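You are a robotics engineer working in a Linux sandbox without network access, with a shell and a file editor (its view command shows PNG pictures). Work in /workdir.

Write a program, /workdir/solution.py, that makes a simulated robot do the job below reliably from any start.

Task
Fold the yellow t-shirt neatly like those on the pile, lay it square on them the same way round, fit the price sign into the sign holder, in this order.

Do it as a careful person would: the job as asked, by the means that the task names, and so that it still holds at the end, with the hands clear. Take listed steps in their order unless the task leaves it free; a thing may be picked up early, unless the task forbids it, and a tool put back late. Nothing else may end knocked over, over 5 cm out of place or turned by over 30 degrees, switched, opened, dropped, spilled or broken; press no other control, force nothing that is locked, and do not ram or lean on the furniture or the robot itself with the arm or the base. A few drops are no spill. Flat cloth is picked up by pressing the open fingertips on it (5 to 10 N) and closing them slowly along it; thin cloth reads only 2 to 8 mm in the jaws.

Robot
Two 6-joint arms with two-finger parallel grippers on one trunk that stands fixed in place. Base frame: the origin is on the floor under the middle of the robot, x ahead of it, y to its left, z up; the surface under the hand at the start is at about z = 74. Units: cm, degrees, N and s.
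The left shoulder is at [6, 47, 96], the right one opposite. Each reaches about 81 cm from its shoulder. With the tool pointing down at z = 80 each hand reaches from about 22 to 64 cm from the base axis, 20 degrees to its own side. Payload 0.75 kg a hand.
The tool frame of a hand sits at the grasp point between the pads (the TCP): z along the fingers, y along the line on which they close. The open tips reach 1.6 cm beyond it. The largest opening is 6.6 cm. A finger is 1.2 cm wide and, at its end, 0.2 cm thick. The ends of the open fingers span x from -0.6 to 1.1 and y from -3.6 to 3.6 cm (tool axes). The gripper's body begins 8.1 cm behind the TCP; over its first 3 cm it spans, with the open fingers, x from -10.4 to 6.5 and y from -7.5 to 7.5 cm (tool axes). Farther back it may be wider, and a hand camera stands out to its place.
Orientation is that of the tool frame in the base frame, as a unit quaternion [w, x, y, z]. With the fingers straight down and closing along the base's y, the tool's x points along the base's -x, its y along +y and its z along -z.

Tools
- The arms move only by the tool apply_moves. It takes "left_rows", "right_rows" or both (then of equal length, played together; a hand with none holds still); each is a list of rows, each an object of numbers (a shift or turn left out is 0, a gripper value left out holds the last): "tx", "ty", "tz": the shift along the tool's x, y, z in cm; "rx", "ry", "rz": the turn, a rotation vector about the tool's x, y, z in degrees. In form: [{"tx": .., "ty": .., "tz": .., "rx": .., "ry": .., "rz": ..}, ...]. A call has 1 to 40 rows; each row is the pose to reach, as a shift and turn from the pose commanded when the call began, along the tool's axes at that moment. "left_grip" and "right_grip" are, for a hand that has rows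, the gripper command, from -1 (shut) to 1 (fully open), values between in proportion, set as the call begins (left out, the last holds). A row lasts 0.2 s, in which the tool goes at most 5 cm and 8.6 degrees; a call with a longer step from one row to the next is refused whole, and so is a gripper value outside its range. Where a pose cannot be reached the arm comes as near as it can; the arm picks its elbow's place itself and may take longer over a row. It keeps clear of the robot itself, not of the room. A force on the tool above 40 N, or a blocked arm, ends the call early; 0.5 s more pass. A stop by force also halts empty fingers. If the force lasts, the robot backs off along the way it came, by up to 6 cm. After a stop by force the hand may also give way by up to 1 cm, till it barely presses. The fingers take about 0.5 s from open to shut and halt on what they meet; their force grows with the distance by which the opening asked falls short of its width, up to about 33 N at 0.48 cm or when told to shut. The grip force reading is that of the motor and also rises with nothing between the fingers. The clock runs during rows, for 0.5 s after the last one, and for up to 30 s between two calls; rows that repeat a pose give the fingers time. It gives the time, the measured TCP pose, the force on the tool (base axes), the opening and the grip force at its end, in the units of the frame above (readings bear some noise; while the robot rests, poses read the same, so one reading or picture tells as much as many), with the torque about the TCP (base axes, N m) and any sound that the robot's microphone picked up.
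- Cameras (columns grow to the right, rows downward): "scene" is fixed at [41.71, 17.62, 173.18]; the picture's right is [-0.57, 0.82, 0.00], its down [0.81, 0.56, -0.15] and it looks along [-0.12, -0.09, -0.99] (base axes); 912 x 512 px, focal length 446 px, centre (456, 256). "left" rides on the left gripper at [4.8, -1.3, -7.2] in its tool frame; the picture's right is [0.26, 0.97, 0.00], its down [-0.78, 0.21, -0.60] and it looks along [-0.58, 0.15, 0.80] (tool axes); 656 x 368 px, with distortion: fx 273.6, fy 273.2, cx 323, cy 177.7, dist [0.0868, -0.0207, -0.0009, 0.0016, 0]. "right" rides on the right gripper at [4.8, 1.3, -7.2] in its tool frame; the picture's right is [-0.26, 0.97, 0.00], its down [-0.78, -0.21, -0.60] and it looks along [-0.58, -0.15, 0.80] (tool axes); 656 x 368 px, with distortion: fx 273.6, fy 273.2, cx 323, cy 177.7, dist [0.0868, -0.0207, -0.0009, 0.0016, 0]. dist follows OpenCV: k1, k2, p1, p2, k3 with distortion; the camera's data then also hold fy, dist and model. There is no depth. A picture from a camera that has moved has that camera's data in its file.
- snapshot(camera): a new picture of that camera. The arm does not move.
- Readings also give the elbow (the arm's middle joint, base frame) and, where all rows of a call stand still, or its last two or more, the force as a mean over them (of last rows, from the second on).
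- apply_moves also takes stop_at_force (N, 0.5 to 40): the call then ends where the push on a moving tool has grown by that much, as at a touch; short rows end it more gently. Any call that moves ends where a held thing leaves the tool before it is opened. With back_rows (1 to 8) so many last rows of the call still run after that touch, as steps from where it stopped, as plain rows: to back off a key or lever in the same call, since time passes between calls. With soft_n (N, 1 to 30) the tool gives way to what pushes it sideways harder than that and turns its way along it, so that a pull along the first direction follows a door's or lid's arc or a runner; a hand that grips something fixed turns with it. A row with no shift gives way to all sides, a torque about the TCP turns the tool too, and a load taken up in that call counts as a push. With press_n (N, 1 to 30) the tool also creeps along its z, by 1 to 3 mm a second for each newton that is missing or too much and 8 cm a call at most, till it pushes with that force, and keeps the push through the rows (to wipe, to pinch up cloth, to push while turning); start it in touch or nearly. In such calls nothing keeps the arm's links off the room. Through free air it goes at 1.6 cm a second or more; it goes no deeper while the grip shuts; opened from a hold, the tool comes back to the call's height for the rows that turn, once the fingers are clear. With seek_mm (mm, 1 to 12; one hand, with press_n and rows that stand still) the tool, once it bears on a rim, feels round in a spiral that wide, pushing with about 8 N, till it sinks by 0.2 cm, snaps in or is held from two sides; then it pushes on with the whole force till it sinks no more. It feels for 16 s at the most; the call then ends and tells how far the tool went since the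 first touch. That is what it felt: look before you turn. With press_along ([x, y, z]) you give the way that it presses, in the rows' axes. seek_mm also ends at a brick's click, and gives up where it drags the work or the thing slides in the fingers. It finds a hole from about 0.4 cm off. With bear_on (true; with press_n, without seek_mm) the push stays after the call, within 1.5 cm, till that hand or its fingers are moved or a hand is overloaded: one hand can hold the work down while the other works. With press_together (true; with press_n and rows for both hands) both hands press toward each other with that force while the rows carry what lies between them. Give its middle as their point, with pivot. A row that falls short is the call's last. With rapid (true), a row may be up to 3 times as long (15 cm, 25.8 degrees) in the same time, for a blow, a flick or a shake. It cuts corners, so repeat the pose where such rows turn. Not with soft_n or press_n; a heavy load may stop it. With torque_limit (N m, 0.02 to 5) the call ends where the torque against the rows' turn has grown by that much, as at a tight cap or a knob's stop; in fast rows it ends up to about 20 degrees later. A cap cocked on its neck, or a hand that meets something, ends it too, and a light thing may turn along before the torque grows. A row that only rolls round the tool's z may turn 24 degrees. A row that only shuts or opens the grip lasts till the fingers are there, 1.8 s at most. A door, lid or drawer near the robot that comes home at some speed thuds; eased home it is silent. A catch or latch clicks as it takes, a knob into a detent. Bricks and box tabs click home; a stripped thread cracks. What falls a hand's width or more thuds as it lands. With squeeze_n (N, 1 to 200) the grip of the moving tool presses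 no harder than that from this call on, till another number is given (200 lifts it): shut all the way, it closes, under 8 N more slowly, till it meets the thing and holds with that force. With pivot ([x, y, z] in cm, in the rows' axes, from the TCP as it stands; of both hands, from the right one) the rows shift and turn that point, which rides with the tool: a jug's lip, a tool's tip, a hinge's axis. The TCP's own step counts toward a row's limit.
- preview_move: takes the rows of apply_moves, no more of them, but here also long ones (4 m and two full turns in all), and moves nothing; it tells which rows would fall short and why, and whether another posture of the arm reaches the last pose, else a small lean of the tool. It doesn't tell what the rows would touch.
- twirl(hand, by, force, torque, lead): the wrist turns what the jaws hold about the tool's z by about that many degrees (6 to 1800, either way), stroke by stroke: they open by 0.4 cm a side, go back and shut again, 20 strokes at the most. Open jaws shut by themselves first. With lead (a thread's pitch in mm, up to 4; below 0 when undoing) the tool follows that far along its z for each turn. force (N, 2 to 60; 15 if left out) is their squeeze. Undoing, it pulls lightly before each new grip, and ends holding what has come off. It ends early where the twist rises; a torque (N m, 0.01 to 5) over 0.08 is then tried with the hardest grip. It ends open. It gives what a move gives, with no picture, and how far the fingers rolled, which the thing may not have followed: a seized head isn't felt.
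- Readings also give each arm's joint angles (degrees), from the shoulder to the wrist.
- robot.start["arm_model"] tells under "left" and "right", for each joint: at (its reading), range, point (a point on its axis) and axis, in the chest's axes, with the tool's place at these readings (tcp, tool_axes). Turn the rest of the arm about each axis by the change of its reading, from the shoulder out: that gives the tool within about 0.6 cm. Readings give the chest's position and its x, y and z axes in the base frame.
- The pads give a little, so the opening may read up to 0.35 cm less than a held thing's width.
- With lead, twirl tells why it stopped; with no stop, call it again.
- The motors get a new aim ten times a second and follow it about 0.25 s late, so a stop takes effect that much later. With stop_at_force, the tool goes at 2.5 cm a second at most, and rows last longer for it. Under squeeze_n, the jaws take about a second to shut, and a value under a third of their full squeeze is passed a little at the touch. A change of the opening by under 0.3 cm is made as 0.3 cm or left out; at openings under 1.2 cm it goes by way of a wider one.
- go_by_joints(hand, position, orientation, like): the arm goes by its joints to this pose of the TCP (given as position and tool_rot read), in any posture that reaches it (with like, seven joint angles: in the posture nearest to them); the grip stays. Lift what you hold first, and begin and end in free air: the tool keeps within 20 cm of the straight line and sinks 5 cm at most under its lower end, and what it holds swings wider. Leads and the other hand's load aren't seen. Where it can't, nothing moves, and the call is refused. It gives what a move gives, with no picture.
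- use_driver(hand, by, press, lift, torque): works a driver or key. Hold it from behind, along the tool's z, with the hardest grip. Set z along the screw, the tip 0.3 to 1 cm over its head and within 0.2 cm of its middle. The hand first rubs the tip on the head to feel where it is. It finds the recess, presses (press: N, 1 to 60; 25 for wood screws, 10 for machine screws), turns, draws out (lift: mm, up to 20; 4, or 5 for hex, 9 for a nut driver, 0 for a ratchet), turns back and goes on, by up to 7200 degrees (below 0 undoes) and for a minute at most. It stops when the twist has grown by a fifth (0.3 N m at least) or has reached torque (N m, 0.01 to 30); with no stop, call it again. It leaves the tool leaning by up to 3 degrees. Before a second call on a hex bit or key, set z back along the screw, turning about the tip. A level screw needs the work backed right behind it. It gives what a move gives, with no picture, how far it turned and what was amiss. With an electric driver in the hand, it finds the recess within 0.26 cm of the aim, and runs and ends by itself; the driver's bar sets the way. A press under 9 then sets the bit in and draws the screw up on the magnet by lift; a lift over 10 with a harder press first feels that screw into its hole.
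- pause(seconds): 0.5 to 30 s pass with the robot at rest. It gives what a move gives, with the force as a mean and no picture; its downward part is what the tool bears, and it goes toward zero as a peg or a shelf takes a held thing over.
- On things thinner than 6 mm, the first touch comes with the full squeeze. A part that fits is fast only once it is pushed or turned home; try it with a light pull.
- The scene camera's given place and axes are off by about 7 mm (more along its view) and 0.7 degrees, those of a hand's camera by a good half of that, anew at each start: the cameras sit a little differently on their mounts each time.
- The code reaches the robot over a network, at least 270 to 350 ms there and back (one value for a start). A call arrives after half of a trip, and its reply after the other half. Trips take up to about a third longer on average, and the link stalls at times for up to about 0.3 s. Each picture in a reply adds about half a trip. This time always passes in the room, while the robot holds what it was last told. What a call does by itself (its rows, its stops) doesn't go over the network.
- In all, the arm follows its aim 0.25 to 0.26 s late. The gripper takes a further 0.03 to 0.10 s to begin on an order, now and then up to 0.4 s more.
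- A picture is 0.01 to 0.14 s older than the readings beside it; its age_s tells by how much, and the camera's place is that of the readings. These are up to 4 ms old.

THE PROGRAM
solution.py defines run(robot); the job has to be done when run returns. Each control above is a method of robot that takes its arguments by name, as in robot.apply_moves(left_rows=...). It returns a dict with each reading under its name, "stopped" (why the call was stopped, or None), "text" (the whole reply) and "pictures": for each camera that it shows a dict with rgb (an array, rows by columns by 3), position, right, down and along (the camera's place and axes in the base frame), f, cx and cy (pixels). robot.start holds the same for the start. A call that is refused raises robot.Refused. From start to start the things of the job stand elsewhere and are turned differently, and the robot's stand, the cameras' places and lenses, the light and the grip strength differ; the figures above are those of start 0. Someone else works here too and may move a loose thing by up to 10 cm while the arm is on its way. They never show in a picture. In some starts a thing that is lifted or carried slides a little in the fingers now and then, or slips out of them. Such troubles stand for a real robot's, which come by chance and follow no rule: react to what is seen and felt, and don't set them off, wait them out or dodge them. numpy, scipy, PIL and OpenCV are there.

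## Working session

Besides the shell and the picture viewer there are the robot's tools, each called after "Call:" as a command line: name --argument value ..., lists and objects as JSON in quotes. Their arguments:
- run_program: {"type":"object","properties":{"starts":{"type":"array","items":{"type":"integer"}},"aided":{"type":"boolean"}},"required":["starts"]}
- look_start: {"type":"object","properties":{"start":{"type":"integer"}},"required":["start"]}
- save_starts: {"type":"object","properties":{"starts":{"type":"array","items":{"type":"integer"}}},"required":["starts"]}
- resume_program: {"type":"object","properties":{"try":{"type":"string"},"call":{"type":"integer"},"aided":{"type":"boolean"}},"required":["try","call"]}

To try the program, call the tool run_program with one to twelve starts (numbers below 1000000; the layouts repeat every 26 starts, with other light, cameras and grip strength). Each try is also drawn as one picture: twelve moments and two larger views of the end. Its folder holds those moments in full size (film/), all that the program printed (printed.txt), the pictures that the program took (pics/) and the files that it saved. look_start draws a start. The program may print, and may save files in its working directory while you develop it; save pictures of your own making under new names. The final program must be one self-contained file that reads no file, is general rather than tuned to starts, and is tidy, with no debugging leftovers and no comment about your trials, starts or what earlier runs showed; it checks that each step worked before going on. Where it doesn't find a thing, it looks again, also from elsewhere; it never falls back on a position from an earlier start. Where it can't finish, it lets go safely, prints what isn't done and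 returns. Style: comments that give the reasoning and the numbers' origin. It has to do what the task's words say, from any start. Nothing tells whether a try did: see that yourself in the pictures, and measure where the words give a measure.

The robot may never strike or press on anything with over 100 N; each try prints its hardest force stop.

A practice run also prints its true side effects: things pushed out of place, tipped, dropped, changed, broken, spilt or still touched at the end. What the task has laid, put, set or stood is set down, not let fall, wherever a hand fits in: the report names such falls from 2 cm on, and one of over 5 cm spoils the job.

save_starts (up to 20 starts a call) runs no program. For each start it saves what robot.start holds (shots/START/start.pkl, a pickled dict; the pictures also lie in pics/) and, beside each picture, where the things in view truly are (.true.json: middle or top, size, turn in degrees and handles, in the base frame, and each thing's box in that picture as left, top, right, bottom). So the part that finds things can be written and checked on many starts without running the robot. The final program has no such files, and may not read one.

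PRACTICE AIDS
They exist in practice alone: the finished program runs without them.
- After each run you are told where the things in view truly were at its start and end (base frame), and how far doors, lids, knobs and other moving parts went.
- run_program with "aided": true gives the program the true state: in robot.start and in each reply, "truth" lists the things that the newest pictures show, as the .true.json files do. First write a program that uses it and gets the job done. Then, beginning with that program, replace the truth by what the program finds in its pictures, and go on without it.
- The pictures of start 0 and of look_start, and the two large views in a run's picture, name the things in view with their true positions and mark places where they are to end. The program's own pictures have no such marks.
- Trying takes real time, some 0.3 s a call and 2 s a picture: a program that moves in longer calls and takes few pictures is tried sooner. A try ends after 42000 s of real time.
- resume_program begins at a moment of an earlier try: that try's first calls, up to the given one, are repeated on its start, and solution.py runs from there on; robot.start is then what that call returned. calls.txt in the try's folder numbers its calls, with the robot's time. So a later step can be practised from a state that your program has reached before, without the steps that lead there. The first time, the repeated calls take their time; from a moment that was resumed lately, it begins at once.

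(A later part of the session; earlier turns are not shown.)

```bash
cd /workdir && cat src/p3.py
```

```text
# ---------------------------------------------------------------- pictures

class Camera:
    """The camera of a picture, shifted and turned from where the picture says it is."""

    def __init__(self, picture, shift=np.zeros(3), turn=Rot.identity()):
        self.position = np.array(picture["position"], float) + shift
        self.axes = turn.apply([picture["right"], picture["down"], picture["along"]])
        self.focal = vec(picture["f"], picture.get("fy", picture["f"]))
        self.centre = vec(picture["cx"], picture["cy"])
        self.dist = picture.get("dist")

    def project(self, points):
        own = (points - self.position) @ self.axes.T
        xy = own[..., :2] / np.maximum(own[..., 2:], 1e-3)
        if self.dist is not None:
            k1, k2, p1, p2, k3 = self.dist
            x, y = xy[..., 0], xy[..., 1]
            r2 = np.minimum(x * x + y * y, 3.0)       # the model folds back beyond the picture
            radial = 1 + k1 * r2 + k2 * r2 ** 2 + k3 * r2 ** 3
            xy = np.stack([x * radial + 2 * p1 * x * y + p2 * (r2 + 2 * x * x),
                           y * radial + p1 * (r2 + 2 * y * y) + 2 * p2 * x * y], -1)
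        return xy * self.focal + self.centre


class View(Camera):
    """A picture, sorted into the colours of the job."""

    def __init__(self, picture, shift=np.zeros(3), turn=Rot.identity()):
        super().__init__(picture, shift, turn)
        # Colour ratios are taken relative to the green table's, which cancels the camera's
        # colour cast and most of the shadows.
        rgb = cv2.GaussianBlur(picture["rgb"].astype(np.float32), (0, 0), 0.7)
        r, g, b = np.moveaxis(np.log(rgb + 4), -1, 0)
        ratios = np.stack([r - g, b - g, g], -1)
        greenish = (r - g < -0.1) & (b - g < -0.05) & (rgb[..., 1] > 50)
        table_colour = np.median(ratios[greenish], axis=0) if greenish.mean() > 0.02 else vec(-0.19, -0.25, 4.8)
        red, blue, light = np.moveaxis(ratios - table_colour, -1, 0).astype(np.float32)
        # Clusters as (red, blue): table (0, 0), cloth (0.4, -0.4), holder (0.7, -0.05), sign and
        # robot (0.3, 0.2), the print's mountain (0.1, 0.6) and sun (1.05, -0.15).
        neutral = ramp(blue + 0.5 * red, 0.08, 0.26) * ramp(red, 0.60, 0.45) * ramp(blue - red, 0.45, 0.30)
        self.maps = {
            "table": ramp(red, 0.26, 0.10) * ramp(red, -0.26, -0.16) * ramp(blue, 0.20, 0.10),
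            "cloth": ramp(red, 0.12, 0.30) * ramp(blue + 1.3 * np.maximum(red - 0.42, 0), -0.05, -0.25),
            "holder": ramp(red, 0.25, 0.55) * ramp(blue, -0.32, -0.20) * ramp(light, -0.05, -0.25),
            "grey": neutral * ramp(light, 0.25, 0.05),
            "sign": ramp(red, 0.06, 0.24) * ramp(red, 0.60, 0.45) * ramp(blue, -0.15, -0.02) * ramp(light, -0.1, -0.4),
            "mountain": ramp(blue, 0.35, 0.50) * ramp(light, -1.0, -0.8),
            "sun": ramp(red, 0.75, 0.90) * ramp(light, -0.65, -0.50),
            "light": light,
        }

    def sample(self, colour, points):
        """How much the picture shows of a colour at these points; NaN where they are out of view."""
        uv = self.project(points)
        return ndimage.map_coordinates(self.maps[colour], [uv[..., 1], uv[..., 0]], order=1, cval=np.nan)

    def sees(self, points):
        return ~np.isnan(self.sample("table", points))


class Chart:
    """A grid over the ground that the arms can reach, to see pictures as from straight above."""
    STEP = 0.25
    POINTS = np.stack(np.meshgrid(np.arange(15, 95, STEP), np.arange(-50, 75, STEP), 0.0, indexing="ij"), -1)[:, :, 0]

    @classmethod
    def of(cls, view, colour, z):
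        return view.sample(colour, cls.POINTS + UP * z)

    @classmethod
    def cells(cls, points):
        cells = np.round((points - cls.POINTS[0, 0])[..., :2] / cls.STEP).astype(np.int32)
        return np.clip(cells, 0, np.array(cls.POINTS.shape[:2], np.int32) - 1)

    @classmethod
    def read(cls, chart, points):
        return chart[tuple(np.moveaxis(cls.cells(points), -1, 0))]

    @classmethod
    def blobs(cls, mask, least):
        """The connected parts of at least that area (cm2), each as its points, largest first."""
        labels, count = ndimage.label(mask)
        sizes = np.bincount(labels.ravel(), minlength=count + 1) * cls.STEP ** 2
        return [cls.POINTS[labels == k] for k in np.argsort(-sizes) if k and sizes[k] >= least]


class Outline:
    """The edge of an upright prism, to be matched against the edge of a colour in a picture.

    corners run counter-clockwise in the thing's own frame. A side that faces the camera ends in
    the picture at the thing's foot, any other at its top.
    """

    def __init__(self, colour, corners, foot, top, closed=True, spacing=0.5):
        corners = np.array(corners, float)
        points, normals = [], []
        for a, b in list(zip(corners, np.roll(corners, -1, 0)))[:None if closed else -1]:
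            count = max(1, round(np.linalg.norm(b - a) / spacing))
            points += [[*(a + (b - a) * (i + 0.5) / count), 0] for i in range(count)]
            normals += [unit(vec(b[1] - a[1], a[0] - b[0], 0))] * count
        self.colour, self.foot, self.top = colour, foot, top
        self.corners, self.points, self.normals = np.pad(corners, ((0, 0), (0, 1))), np.array(points), np.array(normals)

    def edge(self, view, place):
        """Points along the edge as the camera sees it, and the outward directions there."""
        points = place.to_base(self.points)
        normals = place.to_base(self.normals) - place.origin
        points[:, 2] = np.where(np.sum((view.position - points) * normals, -1) > 0, self.foot, self.top)
        return points, normals

    def contrast(self, view, place, band):
        """Per edge point, the colour's share just inside minus just outside; NaN if unseen."""
        points, normals = self.edge(view, place)
        steps = np.array([-1, -0.6, -0.2, 0.2, 0.6, 1])[:, None, None] * band
        shares = view.sample(self.colour, points + normals * steps)
        return shares[:3].mean(0) - shares[3:].mean(0)

    def match(self, view, place, band):
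        """The share of the edge that is in view, and its mean contrast there."""
        contrast = self.contrast(view, place, band)
        seen = ~np.isnan(contrast)
        return seen.mean(), contrast[seen].mean() if seen.any() else 0.0


class Block(Outline):
    """The outline of a small box, whose upright edges are a large part of what is seen."""

    def edge(self, view, place):
        rays = np.vstack([place.to_base(self.corners + UP * z) for z in (self.foot, self.top)]) - view.position
        level = view.position + rays * (self.top - view.position[2]) / rays[:, 2:]
        hull = level[cv2.convexHull(level[:, :2].astype(np.float32), returnPoints=False).ravel()]
        sides = np.roll(hull, -1, 0) - hull
        lengths = np.linalg.norm(sides, axis=1)
        along = (np.arange(len(self.points)) + 0.5) / len(self.points) * lengths.sum()
        side = np.searchsorted(np.cumsum(lengths), along)
        ahead = sides[side] / lengths[side, None]
        return hull[side] + ahead * (along - (np.cumsum(lengths) - lengths)[side])[:, None], np.cross(ahead, UP)


def descend(cost, start, steps):
    start = np.array(start, float)
    simplex = np.vstack([start, start + np.diag(steps)])
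    return minimize(cost, start, method="Nelder-Mead",
                    options={"initial_simplex": simplex, "xatol": 0.01, "fatol": 0.01})


def fit(view, outlines, guesses, bands):
    """The place, near one of the guesses, where the outlines match best; bands narrow in turn."""
    def cost(x, band):
        return -sum(np.nansum(outline.contrast(view, Place(x, x[2]), band)) for outline in outlines)

    size = np.linalg.norm(outlines[0].points, axis=1).mean()
    found = sorted(([*guess.origin[:2], guess.heading] for guess in guesses), key=lambda x: cost(x, bands[0]))[:4]
    for band in bands:
        fits = [descend(lambda x: cost(x, band), x, [band, band, np.degrees(band / size)]) for x in found]
        found = [min(fits, key=lambda result: result.fun).x]
    return Place(found[0], found[0][2])


def box(long, wide):
    return [(-long / 2, -wide / 2), (long / 2, -wide / 2), (long / 2, wide / 2), (-long / 2, wide / 2)]


def mirrored(right_half):
    return right_half + [(ahead, -left) for ahead, left in right_half[::-1]]


def print_outlines(neck, z):
    """The sun and the blue mountain on the chest, for a shirt with its neck points that far ahead."""
    sun = [(neck - 12 + 1.5 * np.cos(a), -2.35 + 1.5 * np.sin(a)) for a in np.arange(12) * np.pi / 6]
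    mountain = [(neck - 17.2, 0.3), (neck - 15.3, -0.6), (neck - 13, 1.0), (neck - 13, 2.4), (neck - 17.2, 5.2)]
    return [Outline("sun", sun, z, z), Outline("mountain", mountain, z, z)]


# A folded shirt from above, about the middle of its box, collar ahead.
FOLDED = mirrored([(-11, -4), (-10.3, -8.4), (0, -8.9), (8.8, -9), (9.6, -6.9), (11, -5.1), (9.9, -2)])
PILE_LOOK = [Outline("cloth", FOLDED, TABLE + 1, PILE_TOP - 0.3), *print_outlines(11, PILE_TOP)]
PACKET_LOOK = print_outlines(11, STACK_TOP)
# The spread shirt's lower half, about the middle of its hem.
FLAT_LOOK = [Outline("cloth", [(20, 15.5), (0, 15.5), (0, -15.5), (20, -15.5)], TABLE, TABLE + 0.4, closed=False)]
# The print of the doubled shirt on the pile, about the middle of its fold.
DOUBLED_LOOK = print_outlines(NECK, PILE_TOP + 1)
HOLDER_LOOK = [Block("holder", box(HOLDER_LONG, HOLDER_WIDE), TABLE + 0.5, HOLDER_TOP, spacing=0.25)]
# The lower half of the standing sign mirrors the table's green.
SIGN_LOOK = [Block("sign", box(SIGN_WIDE, SIGN_THICK), TABLE + SIGN_HIGH / 2, TABLE + SIGN_HIGH, spacing=0.2)]
SEATED_SIGN_LOOK = [Block("sign", box(SIGN_WIDE, SIGN_THICK), SLOT_FLOOR + SIGN_HIGH - 1, SLOT_FLOOR + SIGN_HIGH, spacing=0.2)]
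FALLEN_SIGN_LOOK = [Block("sign", box(SIGN_WIDE, SIGN_HIGH), TABLE + SIGN_THICK / 2, TABLE + SIGN_THICK, spacing=0.3)]


def fingertip_offset(view, empty, tip, along):
    """Where a picture shows the shut fingers' tip, less where it is read; None if it is hidden.

    The fingers are the grey wedge that the picture without hands doesn't show.
    """
    ray = tip - view.position
    place = Place(tip, heading_of(along - ray * along[2] / ray[2]))
    steps = np.arange(-6, 6, 0.1)
    own = np.stack(np.meshgrid(steps, steps, tip[2], indexing="ij"), -1)[:, :, 0]
    points = place.to_base(own)
    labels, count = ndimage.label(ndimage.binary_opening(view.sample("grey", points) - empty.sample("grey", points) > 0.4))
    if not count:
        return None
    wedge = own[labels == np.bincount(labels.ravel())[1:].argmax() + 1]
    back = wedge[:, 0].max() - wedge[:, 0]
    end = wedge[back < 0.25].mean(0)
    # The wedge widens by 0.9 cm for each cm; the gripper's body, if it hides the tip, is blunt.
    widths = [np.ptp(wedge[back < depth, 1]) for depth in (0.55, 1.55)]
    if widths[0] > 1.3 or not 0.8 < widths[1] < 3 or not view.sees(place(end[0] + 1, end[1], tip[2])[None])[0]:
        return None
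    return place(end[0] + 0.3, end[1]) - place.origin


def fit_errors(picture, sightings):
    """The errors of the scene camera (shift, turn) and of both arms, from sightings of fingertips.

    A sighting is (hand, pose as read, the tip's pixel). An arm's waist and forearm are read
    wrongly by angles that cancel at the tip when the tool points down, 64 cm from the waist's
    axis and 20 cm from the forearm's; with a straight wrist the tip is up to 3 cm off.
    """
    def misfit(x):
        camera = Camera(picture, x[:3], Rot.from_rotvec(x[3:6], degrees=True))
        errors = dict(zip(HANDS, x[6:].reshape(2, 4)))
        terms = [x[:6] / vec(0.6, 0.6, 1.0, 0.6, 0.6, 0.6)]
        for waist, roll, dx, dy in errors.values():
            terms.append([waist / 1.3, (roll + 3.2 * waist) / 0.6, dx / 0.3, dy / 0.3])
        for hand, read, pixel in sightings:
            point, turn = true_pose(hand, read, errors[hand])
            tip = point + TIP * turn.apply(UP)
            off = (camera.project(tip) - pixel) / camera.focal * (camera.position - tip)[2] / 0.15
            terms.append(off / (1 + off @ off / 9) ** 0.25)       # a stray sighting counts less
        return np.concatenate(terms)

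    x = least_squares(misfit, np.zeros(14)).x
    return (x[:3], Rot.from_rotvec(x[3:6], degrees=True)), dict(zip(HANDS, x[6:].reshape(2, 4)))


# ---------------------------------------------------------------- finding things

def table_top(view, z=TABLE):
    """The part of the chart at height z that has the table behind it."""
    green = Chart.blobs(Chart.of(view, "table", z) > 0.5, 30)
    mask = np.zeros(Chart.POINTS.shape[:2], np.uint8)
    if green:
        cells = Chart.cells(np.vstack([part for part in green if len(part) > len(green[0]) / 8]))
        cv2.fillConvexPoly(mask, cv2.convexHull(cells[:, ::-1].copy()), 1)
    return mask > 0


def best_small_thing(view, looks, blobs, band):
    """Fit each look to each blob. Gives the place that stands out best, or None."""
    found = []
    for blob in blobs:
        for look in looks:
            place = fit(view, look, [Place(blob.mean(0), heading) for heading in range(0, 180, 15)], (2 * band, band))
            seen, contrast = look[0].match(view, place, 2 * band)
            points, normals = look[0].edge(view, place)
            on_table = np.nanmean(view.sample("table", points + normals)) if seen else 0
            if seen > 0.7 and contrast > 0.48 and on_table > 0.4:
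                found.append((contrast + 0.3 * on_table, len(found), place))
    return max(found)[2] if found else None


def find_holder(view):
    brown = ndimage.binary_opening(Chart.of(view, "holder", HOLDER_TOP) > 0.5) & table_top(view, HOLDER_TOP)
    brown &= distance("right", Chart.POINTS) < 85
    blobs = [blob for blob in Chart.blobs(brown, 8) if len(blob) * Chart.STEP ** 2 < 70]
    found = best_small_thing(view, [HOLDER_LOOK], blobs, 0.4)
    return found and Place(found.origin, nearest_turn(found.heading, 90))


def fit_closely(view, near, *looks):
    """A small thing near that place in a hand camera's picture: its place and the look that fits
    it best, or twice None. Its size there tells how far behind its given place the camera is."""
    found = []
    for look in looks:
        turns = range(-30, 46, 15) if look is FALLEN_SIGN_LOOK else [0]
        guesses = [Place(near(ahead, left), near.heading + turn)
                   for ahead, left, turn in combinations(range(-2, 3), np.arange(-2, 2.1, 0.5), turns)]
        for back in np.arange(-1, 3.1, 0.5):
            moved = copy.copy(view)
            moved.position = view.position - back * view.axes[2]
            place = fit(moved, look, guesses, (0.6, 0.3, 0.15))
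            seen, contrast = look[0].match(moved, place, 0.3)
            if seen > 0.5 and contrast > 0.28:
                found.append((contrast, len(found), place, look))
    log('CLOSE', [(round(float(f[0]), 2), f[1], f[2], looks.index(f[3])) for f in sorted(found)[-1:]])  #DEV
    return max(found)[2:] if found else (None, None)


def top_edge(view, lying):
    """The fallen sign's place, headed to its top edge: its pale text lies nearer to that."""
    own = combinations(*[np.arange(-2.1, 2.11, 0.05)] * 2, [TABLE + SIGN_THICK])
    light = np.nan_to_num(view.sample("light", lying.to_base(own)), nan=-9)
    text = own[light > (np.median(light) + np.percentile(light, 98)) / 2].mean(0)
    log('TEXT', lying, text)  #DEV
    return Place(lying.origin, lying.heading + nearest_turn(0, heading_of(text), 90))


def find_sign(view, holder):
    """The place of the sign, standing or fallen; None if it isn't seen."""
    dark = (Chart.of(view, "sign", TABLE + 4) > 0.5) & ndimage.binary_erosion(table_top(view, TABLE + 4), iterations=2)
    dark &= (holder.outside(Chart.POINTS, HOLDER_LONG, HOLDER_WIDE) > 0) & (distance("right", Chart.POINTS) < 85)
    blobs = [blob for blob in Chart.blobs(ndimage.binary_opening(dark), 2.5) if len(blob) * Chart.STEP ** 2 < 45]
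    found = best_small_thing(view, [SIGN_LOOK, FALLEN_SIGN_LOOK], blobs, 0.35)
    return found and Place(found.origin, nearest_turn(found.heading, holder.heading))


def find_pile(view, near=None):
    """The pile's place, collar ahead: anywhere, or within 12 cm of where it was."""
    cloth = ndimage.binary_fill_holes(Chart.of(view, "cloth", PILE_TOP) > 0.5)
    spots = Chart.POINTS[::8, ::8][ndimage.binary_dilation(cloth, iterations=16)[::8, ::8]]
    headings = range(-180, 180, 12) if near is None else near.heading + np.arange(-36, 37, 12)
    suns = [blob.mean(0) for blob in Chart.blobs(Chart.of(view, "sun", PILE_TOP) > 0.5, 2) if len(blob) < 300]
    guesses = [Place(sun + way(heading) + 2.35 * way(heading + 90), heading) for sun in suns for heading in headings]
    guesses += [Place(spot, heading) for spot in spots for heading in headings if abs(wrap(heading)) < 50]
    guesses = [guess for guess in guesses if near is None or np.linalg.norm(guess.origin - near.origin) < 12]
    if not guesses:
        return None
    place = fit(view, PILE_LOOK, guesses, (2, 1, 0.5))
    seen, contrast = PILE_LOOK[0].match(view, place, 1)
    log('   FIND PILE', place, seen, contrast)  #DEV
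    return place if seen > 0.3 and contrast > 0.4 else None


class Likeness:
    """How the pile with the shirt on it looked at a known place, to find it again after a push."""
    POINTS = combinations(np.arange(-15, 15.1, 0.5), np.arange(-13, 13.1, 0.5), [STACK_TOP - 0.5])

    def __init__(self, view, place):
        self.colours = self.read(view, place)

    def read(self, view, place):
        return np.array([view.sample(colour, place.to_base(self.POINTS)) for colour in ("cloth", "sun", "mountain")])

    def misfit(self, view, x):
        errors = np.sum((self.read(view, Place(x, x[2])) - self.colours) ** 2 * vec(1, 3, 3)[:, None], 0)
        return 1.0 if np.isnan(errors).mean() > 0.65 else np.nanmean(errors)

    def find(self, view, near):
        guesses = ([*guess.origin[:2], guess.heading] for guess in around(near, 12, 18))
        best = min((descend(lambda x: self.misfit(view, x), x, (1, 1, 4))
                    for x in sorted(guesses, key=lambda x: self.misfit(view, x))[:4]), key=lambda result: result.fun)
        log('   LIKENESS', best.x, best.fun)  #DEV
        return Place(best.x, best.x[2]) if best.fun < 0.12 else None


def around(place, spread, turn):
    """Places within that many cm and degrees of a place."""
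    steps = np.arange(-spread, spread + 0.1, 2)
    return [Place(place(ahead, left), place.heading + angle)
            for ahead in steps for left in steps for angle in np.arange(-turn, turn + 0.1, 6)]


def loose_cloth(view, pile):
    """The points of the table that the loose shirt covers in the picture, or None."""
    cloth = ndimage.binary_opening(ndimage.binary_fill_holes(Chart.of(view, "cloth", TABLE) > 0.5), iterations=2)
    hidden = np.zeros(cloth.shape, np.uint8)
    corners = np.pad(box(PILE_LONG + 2, PILE_WIDE + 2), ((0, 0), (0, 1)))
    rays = np.vstack([pile.to_base(corners + UP * z) for z in (TABLE, PILE_TOP)]) - view.position
    shadow = view.position + rays * (TABLE - view.position[2]) / rays[:, 2:]
    cv2.fillConvexPoly(hidden, cv2.convexHull(Chart.cells(shadow)[:, ::-1].copy()), 1)
    blobs = Chart.blobs(cloth & (hidden == 0) & table_top(view), 25)
    return blobs[0] if blobs else None


def sleeve_ends(cloth, skew=0.0):
    """The right and the left sleeve's end: the two points of the cloth that lie farthest apart.

    With a skew, the right one is the outermost in a direction turned by that angle.
    """
    hull = cloth[cv2.convexHull(cloth[:, :2].astype(np.float32), returnPoints=False).ravel()]
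    gaps = np.linalg.norm(hull[:, None] - hull, axis=-1)
    right, left = sorted(hull[list(np.unravel_index(gaps.argmax(), gaps.shape))], key=lambda end: end[1])
    return hull[(hull @ way(heading_of(right - left) + skew)).argmax()], left


def whole_in_view(view, cloth):
    return all(view.sees(cloth + way(heading) * 1.5 + UP * TABLE).all() for heading in (0, 90, 180, 270))


def blob_near(view, colour, z, point, radius):
    """The largest patch of a colour whose middle is near a point, or None."""
    blobs = Chart.blobs(Chart.of(view, colour, z) > 0.5, 2)
    return next((blob for blob in blobs if np.linalg.norm(blob.mean(0) - at(point, 0)) < radius), None)


def find_flat(view, guess):
    """The middle of the line for the cross fold, if the shirt lies spread out about there."""
    hem = fit(view, FLAT_LOOK, around(Place(guess(-HALF), guess.heading), 8, 18), (2, 1, 0.5))
    seen, contrast = FLAT_LOOK[0].match(view, hem, 1)
    mountain = blob_near(view, "mountain", TABLE + 1, hem(27, 2.5), 7)
    covered = 1 - np.mean(view.sample("table", hem.to_base(combinations((8, 16, 24, 27), range(-10, 11, 5), [TABLE]))) > 0.5)
    log('FLAT', guess, hem, seen, contrast, covered, None if mountain is None else np.percentile(hem.to_own(mountain)[:, :2], [5, 50], axis=0).ravel())  #DEV
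    if seen < 0.5 or contrast < 0.4 or covered < 0.9:
        return None
    if mountain is None:
        # The shoulders, which were not held up, may lie flopped over the print. A shirt that is
        # rolled up hides it too, but is short and lies askew.
        line = Place(hem(HALF), hem.heading)
        return line if guess.to_own(line.origin)[0] < 5.5 and guess.gap(line)[1] < 14 else None
    # The mountain's foot is 25.5 cm from the hem, unless the hem is tucked under.
    tucked = 25.5 - np.percentile(hem.to_own(mountain)[:, 0], 5)
    return Place(hem(HALF - tucked * (tucked > 1.5)), hem.heading)


def find_doubled(view, guess):
    """The middle of the fold, if the shirt lies doubled about there."""
    chest = fit(view, DOUBLED_LOOK, around(guess, 4, 12), (2, 1, 0.5))
    # The fold lies about half as askew as the print.
    heading = guess.heading + 0.6 * (chest.heading - guess.heading)
    fold = Place(chest(NECK - 14) - way(heading) * (NECK - 14), heading)
    seen, contrast = DOUBLED_LOOK[1].match(view, chest, 1)
    log('DOUBLED', guess, fold, guess.to_own(fold.origin)[:2], chest.heading - guess.heading, seen, contrast)  #DEV
    return fold if seen > 0.5 and contrast > 0.3 and guess.gap(fold)[0] < 4 else None


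def find_collar(view, near, z):
    """The middle of the neck, near that place, or None. The collar's seam shows as a dark line:
    part of an ellipse, whose lowest point is 6.8 cm from the neck."""
    angles = np.radians(np.arange(-68, 41, 3))
    lines = np.array([np.stack([2.7 - (9.5 + out) * np.cos(angles), (6.7 + out) * np.sin(angles), np.full(len(angles), z)], -1)
                      for out in (-0.45, 0, 0.45)])

    def darkness(place):
        inner, seam, outer = view.sample("light", place.to_base(lines))
        return np.nan_to_num(np.clip(np.minimum(inner, outer) - seam, -0.04, 0.08)).mean()

    neck = max((Place(near(*shift), near.heading) for shift in combinations(*[np.arange(-3, 3.1, 0.2)] * 2)), key=darkness)
    log('COLLAR', near.to_own(neck.origin)[:2], round(darkness(neck), 3))  #DEV
    return neck if darkness(neck) > 0.03 else None


def packet_is_neat(view, pile):
    """Whether the print is on top as on the pile, and no cloth juts out beyond the pile's box."""
    chest = fit(view, PACKET_LOOK, around(pile, 4, 12), (2, 1, 0.5))
    seen, contrast = PACKET_LOOK[1].match(view, chest, 1)
    cloth = blob_near(view, "cloth", PILE_TOP + 1, pile.origin, 10)
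    if cloth is None or seen < 0.5 or contrast < 0.25:
        return False
    juts = np.percentile(pile.outside(cloth, PILE_LONG, PILE_WIDE), 99.7)
    log('PACKET', pile.to_own(chest.origin)[:2], chest.heading - pile.heading, contrast, juts)  #DEV
    return pile.near(chest, 3.5, 15) and abs(pile.to_own(chest.origin)[1]) < 2.5 and juts < 2.5
```

```bash
cd /workdir && cat src/p4.py
```

```text
# ---------------------------------------------------------------- planning

RUN_UP = 2.8                    # a push starts this far from the pile, clear of the shirt's edge


def offsets(heading, aheads, lefts):
    """Offsets in a thing's frame as an array that can be added to many origins at once."""
    points = [way(heading) * ahead + way(heading + 90) * left for ahead in aheads for left in lefts]
    return np.reshape(points, (len(points), -1, 3))


def rotated(points, headings):
    return way(headings) * points[..., :1] + way(headings + 90) * points[..., 1:2]


def follow(pile, contacts, shifts, inertia):
    """The pile's origins and headings at five stages, as a point of it is moved by each shift.

    Moved off its middle it swings round; inertia (cm2) tells how little, as measured.
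    """
    headings, stages = np.full(len(shifts), pile.heading), []
    for share in np.linspace(0.2, 1, 5):
        levers = rotated(contacts, headings)
        headings = headings + np.degrees(np.cross(levers, shifts / 5)[:, 2] / (inertia + np.sum(levers ** 2, 1)))
        stages.append((pile.to_base(contacts) + shifts * share - rotated(contacts, headings), headings))
    return stages


class Stroke(NamedTuple):
    """A straight move of one hand that takes the pile along, to that place."""
    hand: str
    start: np.ndarray
    shift: np.ndarray
    heading: float
    pile: Place


class Room:
    """The table and what stands on it: tells where the shirt can be laid and pinched."""
    GRID = np.stack(np.meshgrid(np.arange(20.0, 72), np.arange(-25.0, 52), 0.0, indexing="ij"), -1).reshape(-1, 3)

    def __init__(self, view, holder, sign, pile):
        self.holder, self.sign, self.pile = holder, sign, pile
        table = table_top(view)
        self.edge = Chart.POINTS[table][:, 0].min()
        self.unseen = ~view.sees(Chart.POINTS + UP * TABLE)
        self.off_table = ~table & ~self.unseen
        cloth = ndimage.binary_dilation(ndimage.binary_fill_holes(Chart.of(view, "cloth", TABLE) > 0.5), iterations=8)
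        clutter = table & ~cloth & (Chart.of(view, "table", TABLE) < 0.3) & (self.to_pile(Chart.POINTS) > 2)
        clutter &= (self.to_holder(Chart.POINTS) > 3) & (self.to_sign(Chart.POINTS) > 4)
        clutter = ndimage.binary_opening(clutter, iterations=5)
        self.gaps = ndimage.distance_transform_edt(~clutter) * Chart.STEP if clutter.any() else np.full(table.shape, 99.0)

    def with_things(self, **places):
        room = copy.copy(self)
        vars(room).update(places)
        return room

    def to_pile(self, points):
        return self.pile.outside(points, PILE_LONG, PILE_WIDE)

    def to_holder(self, points):
        return self.holder.outside(points, HOLDER_LONG, HOLDER_WIDE)

    def to_sign(self, points):
        return np.linalg.norm((points - self.sign.origin)[..., :2], axis=-1) - SIGN_WIDE / 2

    def to_clutter(self, points):
        return Chart.read(self.gaps, points)

    def height(self, points, margin=0.0):
        """The top of whatever is at these points, or within the margin of them."""
        return np.select([self.to_clutter(points) <= margin, self.to_sign(points) < margin,
                          self.to_pile(points) < margin, self.to_holder(points) < margin],
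                         [TABLE + 10, TABLE + SIGN_HIGH, PILE_TOP, HOLDER_TOP], TABLE)

    def pinch_room(self, hand, points):
        """The room to spare (cm) for a pinch at these points; below 0 there is none."""
        surface = np.where(self.to_pile(points) < 0, PILE_TOP, TABLE)
        out = distance(hand, points)
        back = (SHOULDER[hand] - points) * vec(1, 1, 0) / out[..., None]
        best = -9.0
        for tilt in (0, 20, 30, 40, 47):
            sin, cos = np.sin(np.radians(tilt)), np.cos(np.radians(tilt))
            z = surface + TIP * cos + 0.5 * sin
            spare = reach(z, tilt) + TIP * sin - out - 1.3
            for behind in (8.1, 11.1):            # the gripper's body, 6.5 cm deep, must clear things
                under = points + back * ((behind + TIP) * sin + 6.5 * cos)
                spare = np.where(z + behind * cos - 6.5 * sin < self.height(under, 2.5) + 1, -9, spare)
            best = np.maximum(best, spare)
        return np.minimum.reduce([best, np.abs(self.to_pile(points)) - 3.5, self.to_holder(points) - 4.5,
                                  self.to_sign(points) - 8, self.to_clutter(points) - 6,
                                  points[..., 0] - self.edge - 3, out - 24])

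    def heap_place(self):
        """Where the heap's right sleeve should be pinched, with the heap to the left of it."""
        body = self.GRID + offsets(0, (-7, 7), (7, 14, 21))
        spare = np.minimum.reduce([self.pinch_room("right", self.GRID), self.pinch_room("left", self.GRID + way(80) * 21),
                                   self.to_pile(self.GRID) - 3.5, self.to_pile(body).min(0),
                                   self.to_holder(body).min(0), body[..., 0].min(0) - self.edge])
        cost = np.linalg.norm(self.GRID - vec(self.edge + 12, 14, 0), axis=1) - 5 * np.minimum(spare, 3)
        return self.GRID[(cost + 30 * Chart.read(self.unseen, body).mean(0)).argmin()]

    def flat_place(self):
        """The cost of the best place for the spread shirt, and that place: the middle of its hem."""
        right_room = np.minimum(self.pinch_room("right", self.GRID), self.to_pile(self.GRID) - 3.5)
        seams, right_room, options = self.GRID[right_room > -2], right_room[right_room > -2], []
        for heading in range(-75, 21, 5):
            u, v = way(heading), way(heading + 90)
            hem = seams + v * SEAM - u * HALF
            hands = hem + u * SPREAD_FROM[0] + v * SPREAD_FROM[1]
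            body = hem + offsets(heading, (0, 7, 14, 22), (-16, -8, 0, 8, 16))
            overhang = self.edge - body[..., 0].min(0)
            spare = np.minimum.reduce([
                right_room, self.pinch_room("left", seams + 2 * SEAM * v), self.to_pile(body).min(0) - 1,
                self.to_holder(body).min(0) - 1, 8 - overhang, hem[:, 0] - self.edge - 3, body[..., 0].min(0) - 22,
                self.to_clutter(hem + offsets(heading, (0, 16, 32), (-20, 0, 20))).min(0) - 2,
                self.to_sign(hands + offsets(heading, (22, 31), (-SLEEVE, -10, 0))).min(0) - 7,
                reach(108) - 1 - distance("right", hands - 3 * u - SLEEVE * v),
                reach(82) - distance("left", hands + 30 * u + SLEEVE * v)])
            cost = (-3 * np.minimum(spare, 2.5) - 10 * np.minimum(spare, 0) + 0.5 * np.maximum(overhang, 0) + 3 * np.maximum(overhang - 3, 0)
                    + 6 * Chart.read(self.unseen, body).mean(0) + abs(heading) / 30)
            options.append((cost.min(), heading, Place(hem[cost.argmin()], heading)))
        return min(options)[::2]

    def doubled_cost(self):
        """How near the doubled shirt comes to other things as it is laid on the pile."""
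        swept = Place(self.pile(*DOUBLED), self.pile.heading).to_base(combinations((-2, 8, 16, 24), range(-24, 25, 4), [0]))
        return 3 * max(3 - self.to_sign(swept).min(), 0) + max(1 - self.to_clutter(swept).min(), 0)

    @staticmethod
    def lay_cost(origins, headings):
        """How ill the hands would reach a pile at these places, to lay the shirt on it."""
        def spare(hand, ahead, left, longest):
            return longest - distance(hand, origins + rotated(vec(DOUBLED[0] + ahead, left), headings))

        spares = [spare("left", TRAIL, DOUBLED[1] + SEAM, reach(101)), spare("right", TRAIL, DOUBLED[1] - SEAM, reach(104))]
        for hand, along in (("right", FAR_PINCH), ("left", NEAR_PINCH)):
            spares += [spare(hand, along, -6.5, reach(83, 55)), spare(hand, along, 9.6, reach(94)), spare(hand, along, -6, reach(115))]
        # An arm that comes along the crease is in the other hand's way.
        crossing = bearing("right", origins + rotated(vec(6, -CREASE), headings)) - headings
        least = np.minimum.reduce(spares)
        return np.maximum(1.5 - least, 0) + 6 * np.maximum(-least, 0) + np.maximum(22 - crossing, 0) ** 2 / 20

    def keeps_clear(self, stages):
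        """Whether the pile passes these stages without meeting anything or leaving the table."""
        def gaps(origins, headings):
            rim = origins + np.vstack([offsets(headings, np.linspace(-11.4, 11.4, 9), (-9.4, 9.4)),
                                       offsets(headings, (-11.4, 11.4), np.linspace(-7, 7, 7))])
            return np.minimum.reduce([self.to_holder(rim), self.to_sign(rim) - 2, self.to_clutter(rim) - 1]).min(0)

        least = min(0.6, gaps(self.pile.origin, self.pile.heading)[0])
        origins, headings = stages[-1]
        on_table = ~Chart.read(self.off_table, origins + offsets(headings, (-8, 8), (-6, 6))).any(0)
        return on_table & np.all([gaps(*stage) >= least for stage in stages], 0)

    def push_home(self, home):
        """The push on a side of the pile that brings it nearest to its home, or None.

        The fingers slide along a side with little friction, so pushes are square to it and short.
        """
        normals, asides, lengths = combinations((0, -90, 90), np.arange(-7, 7.1, 1), range(2, 8)).T
        inward, levers = self.pile.heading + normals, way(normals + 90) * asides[:, None]
        starts = self.pile.to_base(levers - way(normals) * vec(PILE_LONG, PILE_WIDE, 0) / 2)
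        shifts = way(inward) * lengths[:, None]
        stages = follow(self.pile, levers, shifts, 75)
        origins, headings = stages[-1]
        misses = np.hypot(np.linalg.norm(origins - home.origin, axis=1), wrap(headings - home.heading) / 6)
        free, options = self.keeps_clear(stages), []
        for hand in HANDS:
            # The gripper's body clears the packet if it points at the side to within 35 degrees.
            tool = inward + np.clip(wrap(bearing(hand, starts) - inward), -35, 35)
            behind = starts - RUN_UP * way(inward) - way(tool) * vec(0, 2, 5, 9)[:, None, None]
            good = free & (distance(hand, starts + shifts - 15 * way(tool)) < 57.5) & (np.abs(wrap(tool - bearing(hand, starts))) < 45)
            good &= (self.to_holder(behind[:2]).min(0) > 1.8) & (self.to_sign(behind).min(0) > 5) & (self.to_clutter(behind).min(0) > 6)
            cost = np.where(good, misses + np.abs(asides) / 10, np.inf)
            k = cost.argmin()
            options.append((cost[k], Stroke(hand, starts[k], shifts[k], tool[k], Place(origins[k], headings[k]))))
        cost, stroke = min(options, key=lambda option: option[0])
        return stroke if cost < np.hypot(*home.gap(self.pile) / vec(1, 6)) - 0.3 else None

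    def return_cost(self, home):
        """Grows with the number of pushes that take the pile home from here."""
        room = self
        for count in range(5):
            if home.near(room.pile, *MAY_STAY):
                return 1.2 * count
            stroke = room.push_home(home)
            if stroke is None:
                break
            room = room.with_things(pile=stroke.pile)
        return 8 if home.near(room.pile, 4.2, 25) else 30

    def cost(self, home):
        """How hard the job is with the pile where it stands."""
        return self.lay_cost(self.pile.origin, self.pile.heading) + self.flat_place()[0] + self.doubled_cost() + self.return_cost(home)

    def plan(self, home, drags=2):
        """The cost of the best plan with up to so many drags of the pile, and its first drag or None."""
        table = combinations(range(-6, 7, 3), (-5, -2.5, 0, 2.5, 5), [0], np.arange(-18, 5, 1.5), np.arange(-21, 19, 1.5), [0])
        contacts, shifts = table[:, :3], table[:, 3:]
        stages, starts = follow(self.pile, contacts, shifts, 144), self.pile.to_base(contacts)
        origins, headings = stages[-1]
        outs = np.array([np.maximum(distance(hand, starts), distance(hand, starts + shifts)) for hand in HANDS])
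        away = np.maximum(np.linalg.norm(origins - home.origin, axis=1) / MAY_STAY[0], np.abs(wrap(headings - home.heading)) / MAY_STAY[1])
        effort = (2 + 0.2 * np.linalg.norm(shifts, axis=1) + 0.15 * np.linalg.norm(contacts, axis=1) + 1.5 * (away > 0.85)
                  + 2 * np.maximum(outs.min(0) - 72, 0) + 99 * (outs.min(0) > reach(PILE_TOP + TIP, 47) + 0.3) + 99 * ~self.keeps_clear(stages))
        costs, strokes = effort + self.lay_cost(origins, headings), []
        for _ in range(6):
            k = costs.argmin()
            hand = HANDS[outs[:, k].argmin()]
            strokes.append((effort[k], Stroke(hand, starts[k], shifts[k], bearing(hand, starts[k]), Place(origins[k], headings[k]))))
            costs[np.linalg.norm(origins - origins[k], axis=1) < 3] = np.inf
        plans = [(self.cost(home), None)] + [(cost + self.with_things(pile=stroke.pile).cost(home), stroke) for cost, stroke in strokes]
        if drags > 1 and min(plan[0] for plan in plans) > 12:
            plans += [(cost + self.with_things(pile=stroke.pile).plan(home, 1)[0], stroke) for cost, stroke in strokes]
        return min(plans, key=lambda plan: plan[0])

    def ease(self, pose):
        """The room to spare (cm; 10 degrees count as 1) for the right hand in a pose near the table."""
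        point, turn = pose
        spare, bend = posture("right", point, turn)
        body = point + turn.apply(combinations((-10.4, -2, 6.5), (-7.5, 0, 7.5), [-8.1]))
        tops = np.where(self.to_pile(body) < 1, STACK_TOP, self.with_things(sign=self.pile).height(body, 1))
        twist = wrap(heading_of(turn.apply([0, 1, 0])) - 90 - bearing("right", point))
        return min(spare - 0.5, (bend - 20) / 10, (114 - bend) / 10, (160 - abs(twist)) / 10,
                   distance("right", point - HAND * turn.apply(UP)) - 22, (body[:, 2] - tops).min() - 0.5)

    def sign_aside(self):
        """A place for the sign that is out of the way: at the table's edge, to the holder's right."""
        return Place(vec(self.edge + 4.5, self.holder.origin[1] - 12, 0), self.holder.heading)
```

```bash
cd /workdir && cat dev/si.py; python3 dev/si.py 043 | head -60; ls runs | tail -30; df -h /workdir | tail -1
```

```text
import glob,re,sys
def nums(s): return [float(x) for x in re.findall(r'-?\d+\.?\d*',s)]
for f in sorted(sum([glob.glob(f'runs/{r}_*/log.txt') for r in sys.argv[1:]],[])):
    L=open(f).read().split('\n')
    for i,l in enumerate(L):
        if l.startswith('FOOT'):
            cl=[x for x in L[:i] if x.startswith('CLOSE')][-2]
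            s=nums(cl)[2:4]
            if len(s)<2: continue
            ins=[x for x in L[i-8:i] if 'insert_sign' in x]
            P=[nums(x.split('] r ')[1])[:9] for x in ins[-6:]]
            F=nums(l)
            print(f[5:8],f[14:-8].ljust(3),'foot %5.2f %5.2f %5.2f |'%(F[0]-s[0],F[1]-s[1],F[2]),' | '.join('%4.1f %4.1f %4.1f'%(p[0]-P[-1][0]+F[0]-s[0],p[1]-P[-1][1]+F[1]-s[1],p[2]-P[-1][2]+F[2]) for p in P),s,re.findall(r' g([\d.]+)',ins[-1]))
043 157 foot -0.20 -0.28 74.66 |  0.2 -0.2 77.0 |  0.4  0.1 76.3 | -0.6 -0.6 75.1 | -0.6 -0.7 74.9 | -0.2 -0.4 74.7 | -0.2 -0.3 74.7 [38.4, -3.5] ['31.2']
043 158 foot -0.31 -0.25 74.62 | -0.2 -0.2 76.8 |  0.2  0.1 76.3 | -0.8 -0.4 75.6 | -0.9 -0.7 75.4 | -0.4 -0.2 74.6 | -0.3 -0.2 74.6 [33.7, -19.3] ['32.9']
043 160 foot -0.06 -0.23 74.58 | -0.2  0.1 77.1 | -0.1  0.4 76.0 | -1.1 -0.2 75.2 | -1.3 -0.4 75.1 | -0.2 -0.2 74.8 | -0.1 -0.2 74.6 [38.6, 4.5] ['25.5']
043 161 foot  0.26 -0.48 74.67 |  0.4 -0.2 77.1 |  0.4  0.1 75.2 |  0.2 -0.6 74.5 |  0.1 -1.2 74.6 |  0.3 -0.5 74.7 |  0.3 -0.5 74.7 [38.0, -0.8] ['32.1']
043 169 foot  0.18 -0.39 74.94 |  0.1 -0.2 77.0 |  0.3  0.1 75.6 | -0.0 -0.5 75.2 | -0.2 -0.8 75.1 |  0.1 -0.5 75.0 |  0.2 -0.4 74.9 [37.9, -4.0] ['32.2']
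043 172 foot -0.16 -0.52 75.44 |  0.1 -0.2 77.0 |  0.3  0.2 76.3 | -0.3 -0.3 75.2 | -0.6 -0.9 75.6 | -0.3 -0.5 75.5 | -0.2 -0.5 75.4 [33.2, 0.8] ['23.8']
043 172 foot -0.08 -0.49 75.38 |  0.2 -0.2 77.0 |  0.3  0.1 76.3 | -0.3 -0.4 75.4 | -0.5 -0.8 75.6 | -0.3 -0.5 75.5 | -0.1 -0.5 75.4 [33.1, 0.9] ['24.2']
043 173 foot  0.03 -0.34 74.80 |  0.0 -0.1 77.1 |  0.2  0.1 76.0 | -0.3 -0.6 74.9 | -0.4 -0.8 74.9 |  0.0 -0.3 74.8 |  0.0 -0.3 74.8 [43.3, -4.9] ['30.6']
043 174 foot  6.00 11.39 74.62 |  6.5 11.2 77.1 |  6.7 11.3 76.2 |  5.3 11.2 75.6 |  5.4 11.1 74.8 |  6.0 11.4 74.6 |  6.0 11.4 74.6 [37.6, -11.0] ['31.9']
043 175 foot -0.42 -0.17 74.85 |  0.1 -0.5 76.8 |  0.6  0.0 76.5 | -0.7 -0.5 76.0 | -0.7 -1.1 75.5 | -0.4 -0.3 74.8 | -0.4 -0.2 74.8 [38.7, -13.9] ['32.5']
043 180 foot -0.37 -0.03 74.43 |  0.1 -0.1 77.0 |  0.2  0.2 76.0 | -1.0 -0.5 75.1 | -1.0 -0.6 74.6 | -0.4 -0.0 74.4 | -0.4 -0.0 74.4 [33.9, -0.2] ['29.2']
043 181 foot -0.10 -0.21 74.71 |  0.2 -0.1 77.0 |  0.3  0.1 76.0 | -0.5 -0.4 75.1 | -0.7 -0.6 75.1 | -0.1 -0.2 74.9 | -0.1 -0.2 74.7 [43.5, -4.7] ['20.9']
043 199 foot -0.04 -0.16 75.00 |  0.2 -0.1 77.2 |  0.4  0.1 76.2 | -0.3 -0.4 75.2 | -0.5 -0.6 75.2 | -0.1 -0.1 75.2 | -0.0 -0.2 75.0 [43.3, -4.8] ['24.1']
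040_start119
040_start122
040_start123
040_start124
040_start126
040_start135
041_start157
041_start158
041_start159
041_start163
041_start166
041_start167
041_start168
041_start172
041_start173
041_start177
041_start179
041_start181
043_start157
043_start158
043_start160
043_start161
043_start169
043_start172
043_start173
043_start174
043_start175
043_start180
043_start181
043_start199
/dev/vda        252G  2.4G   79G   3% /
```

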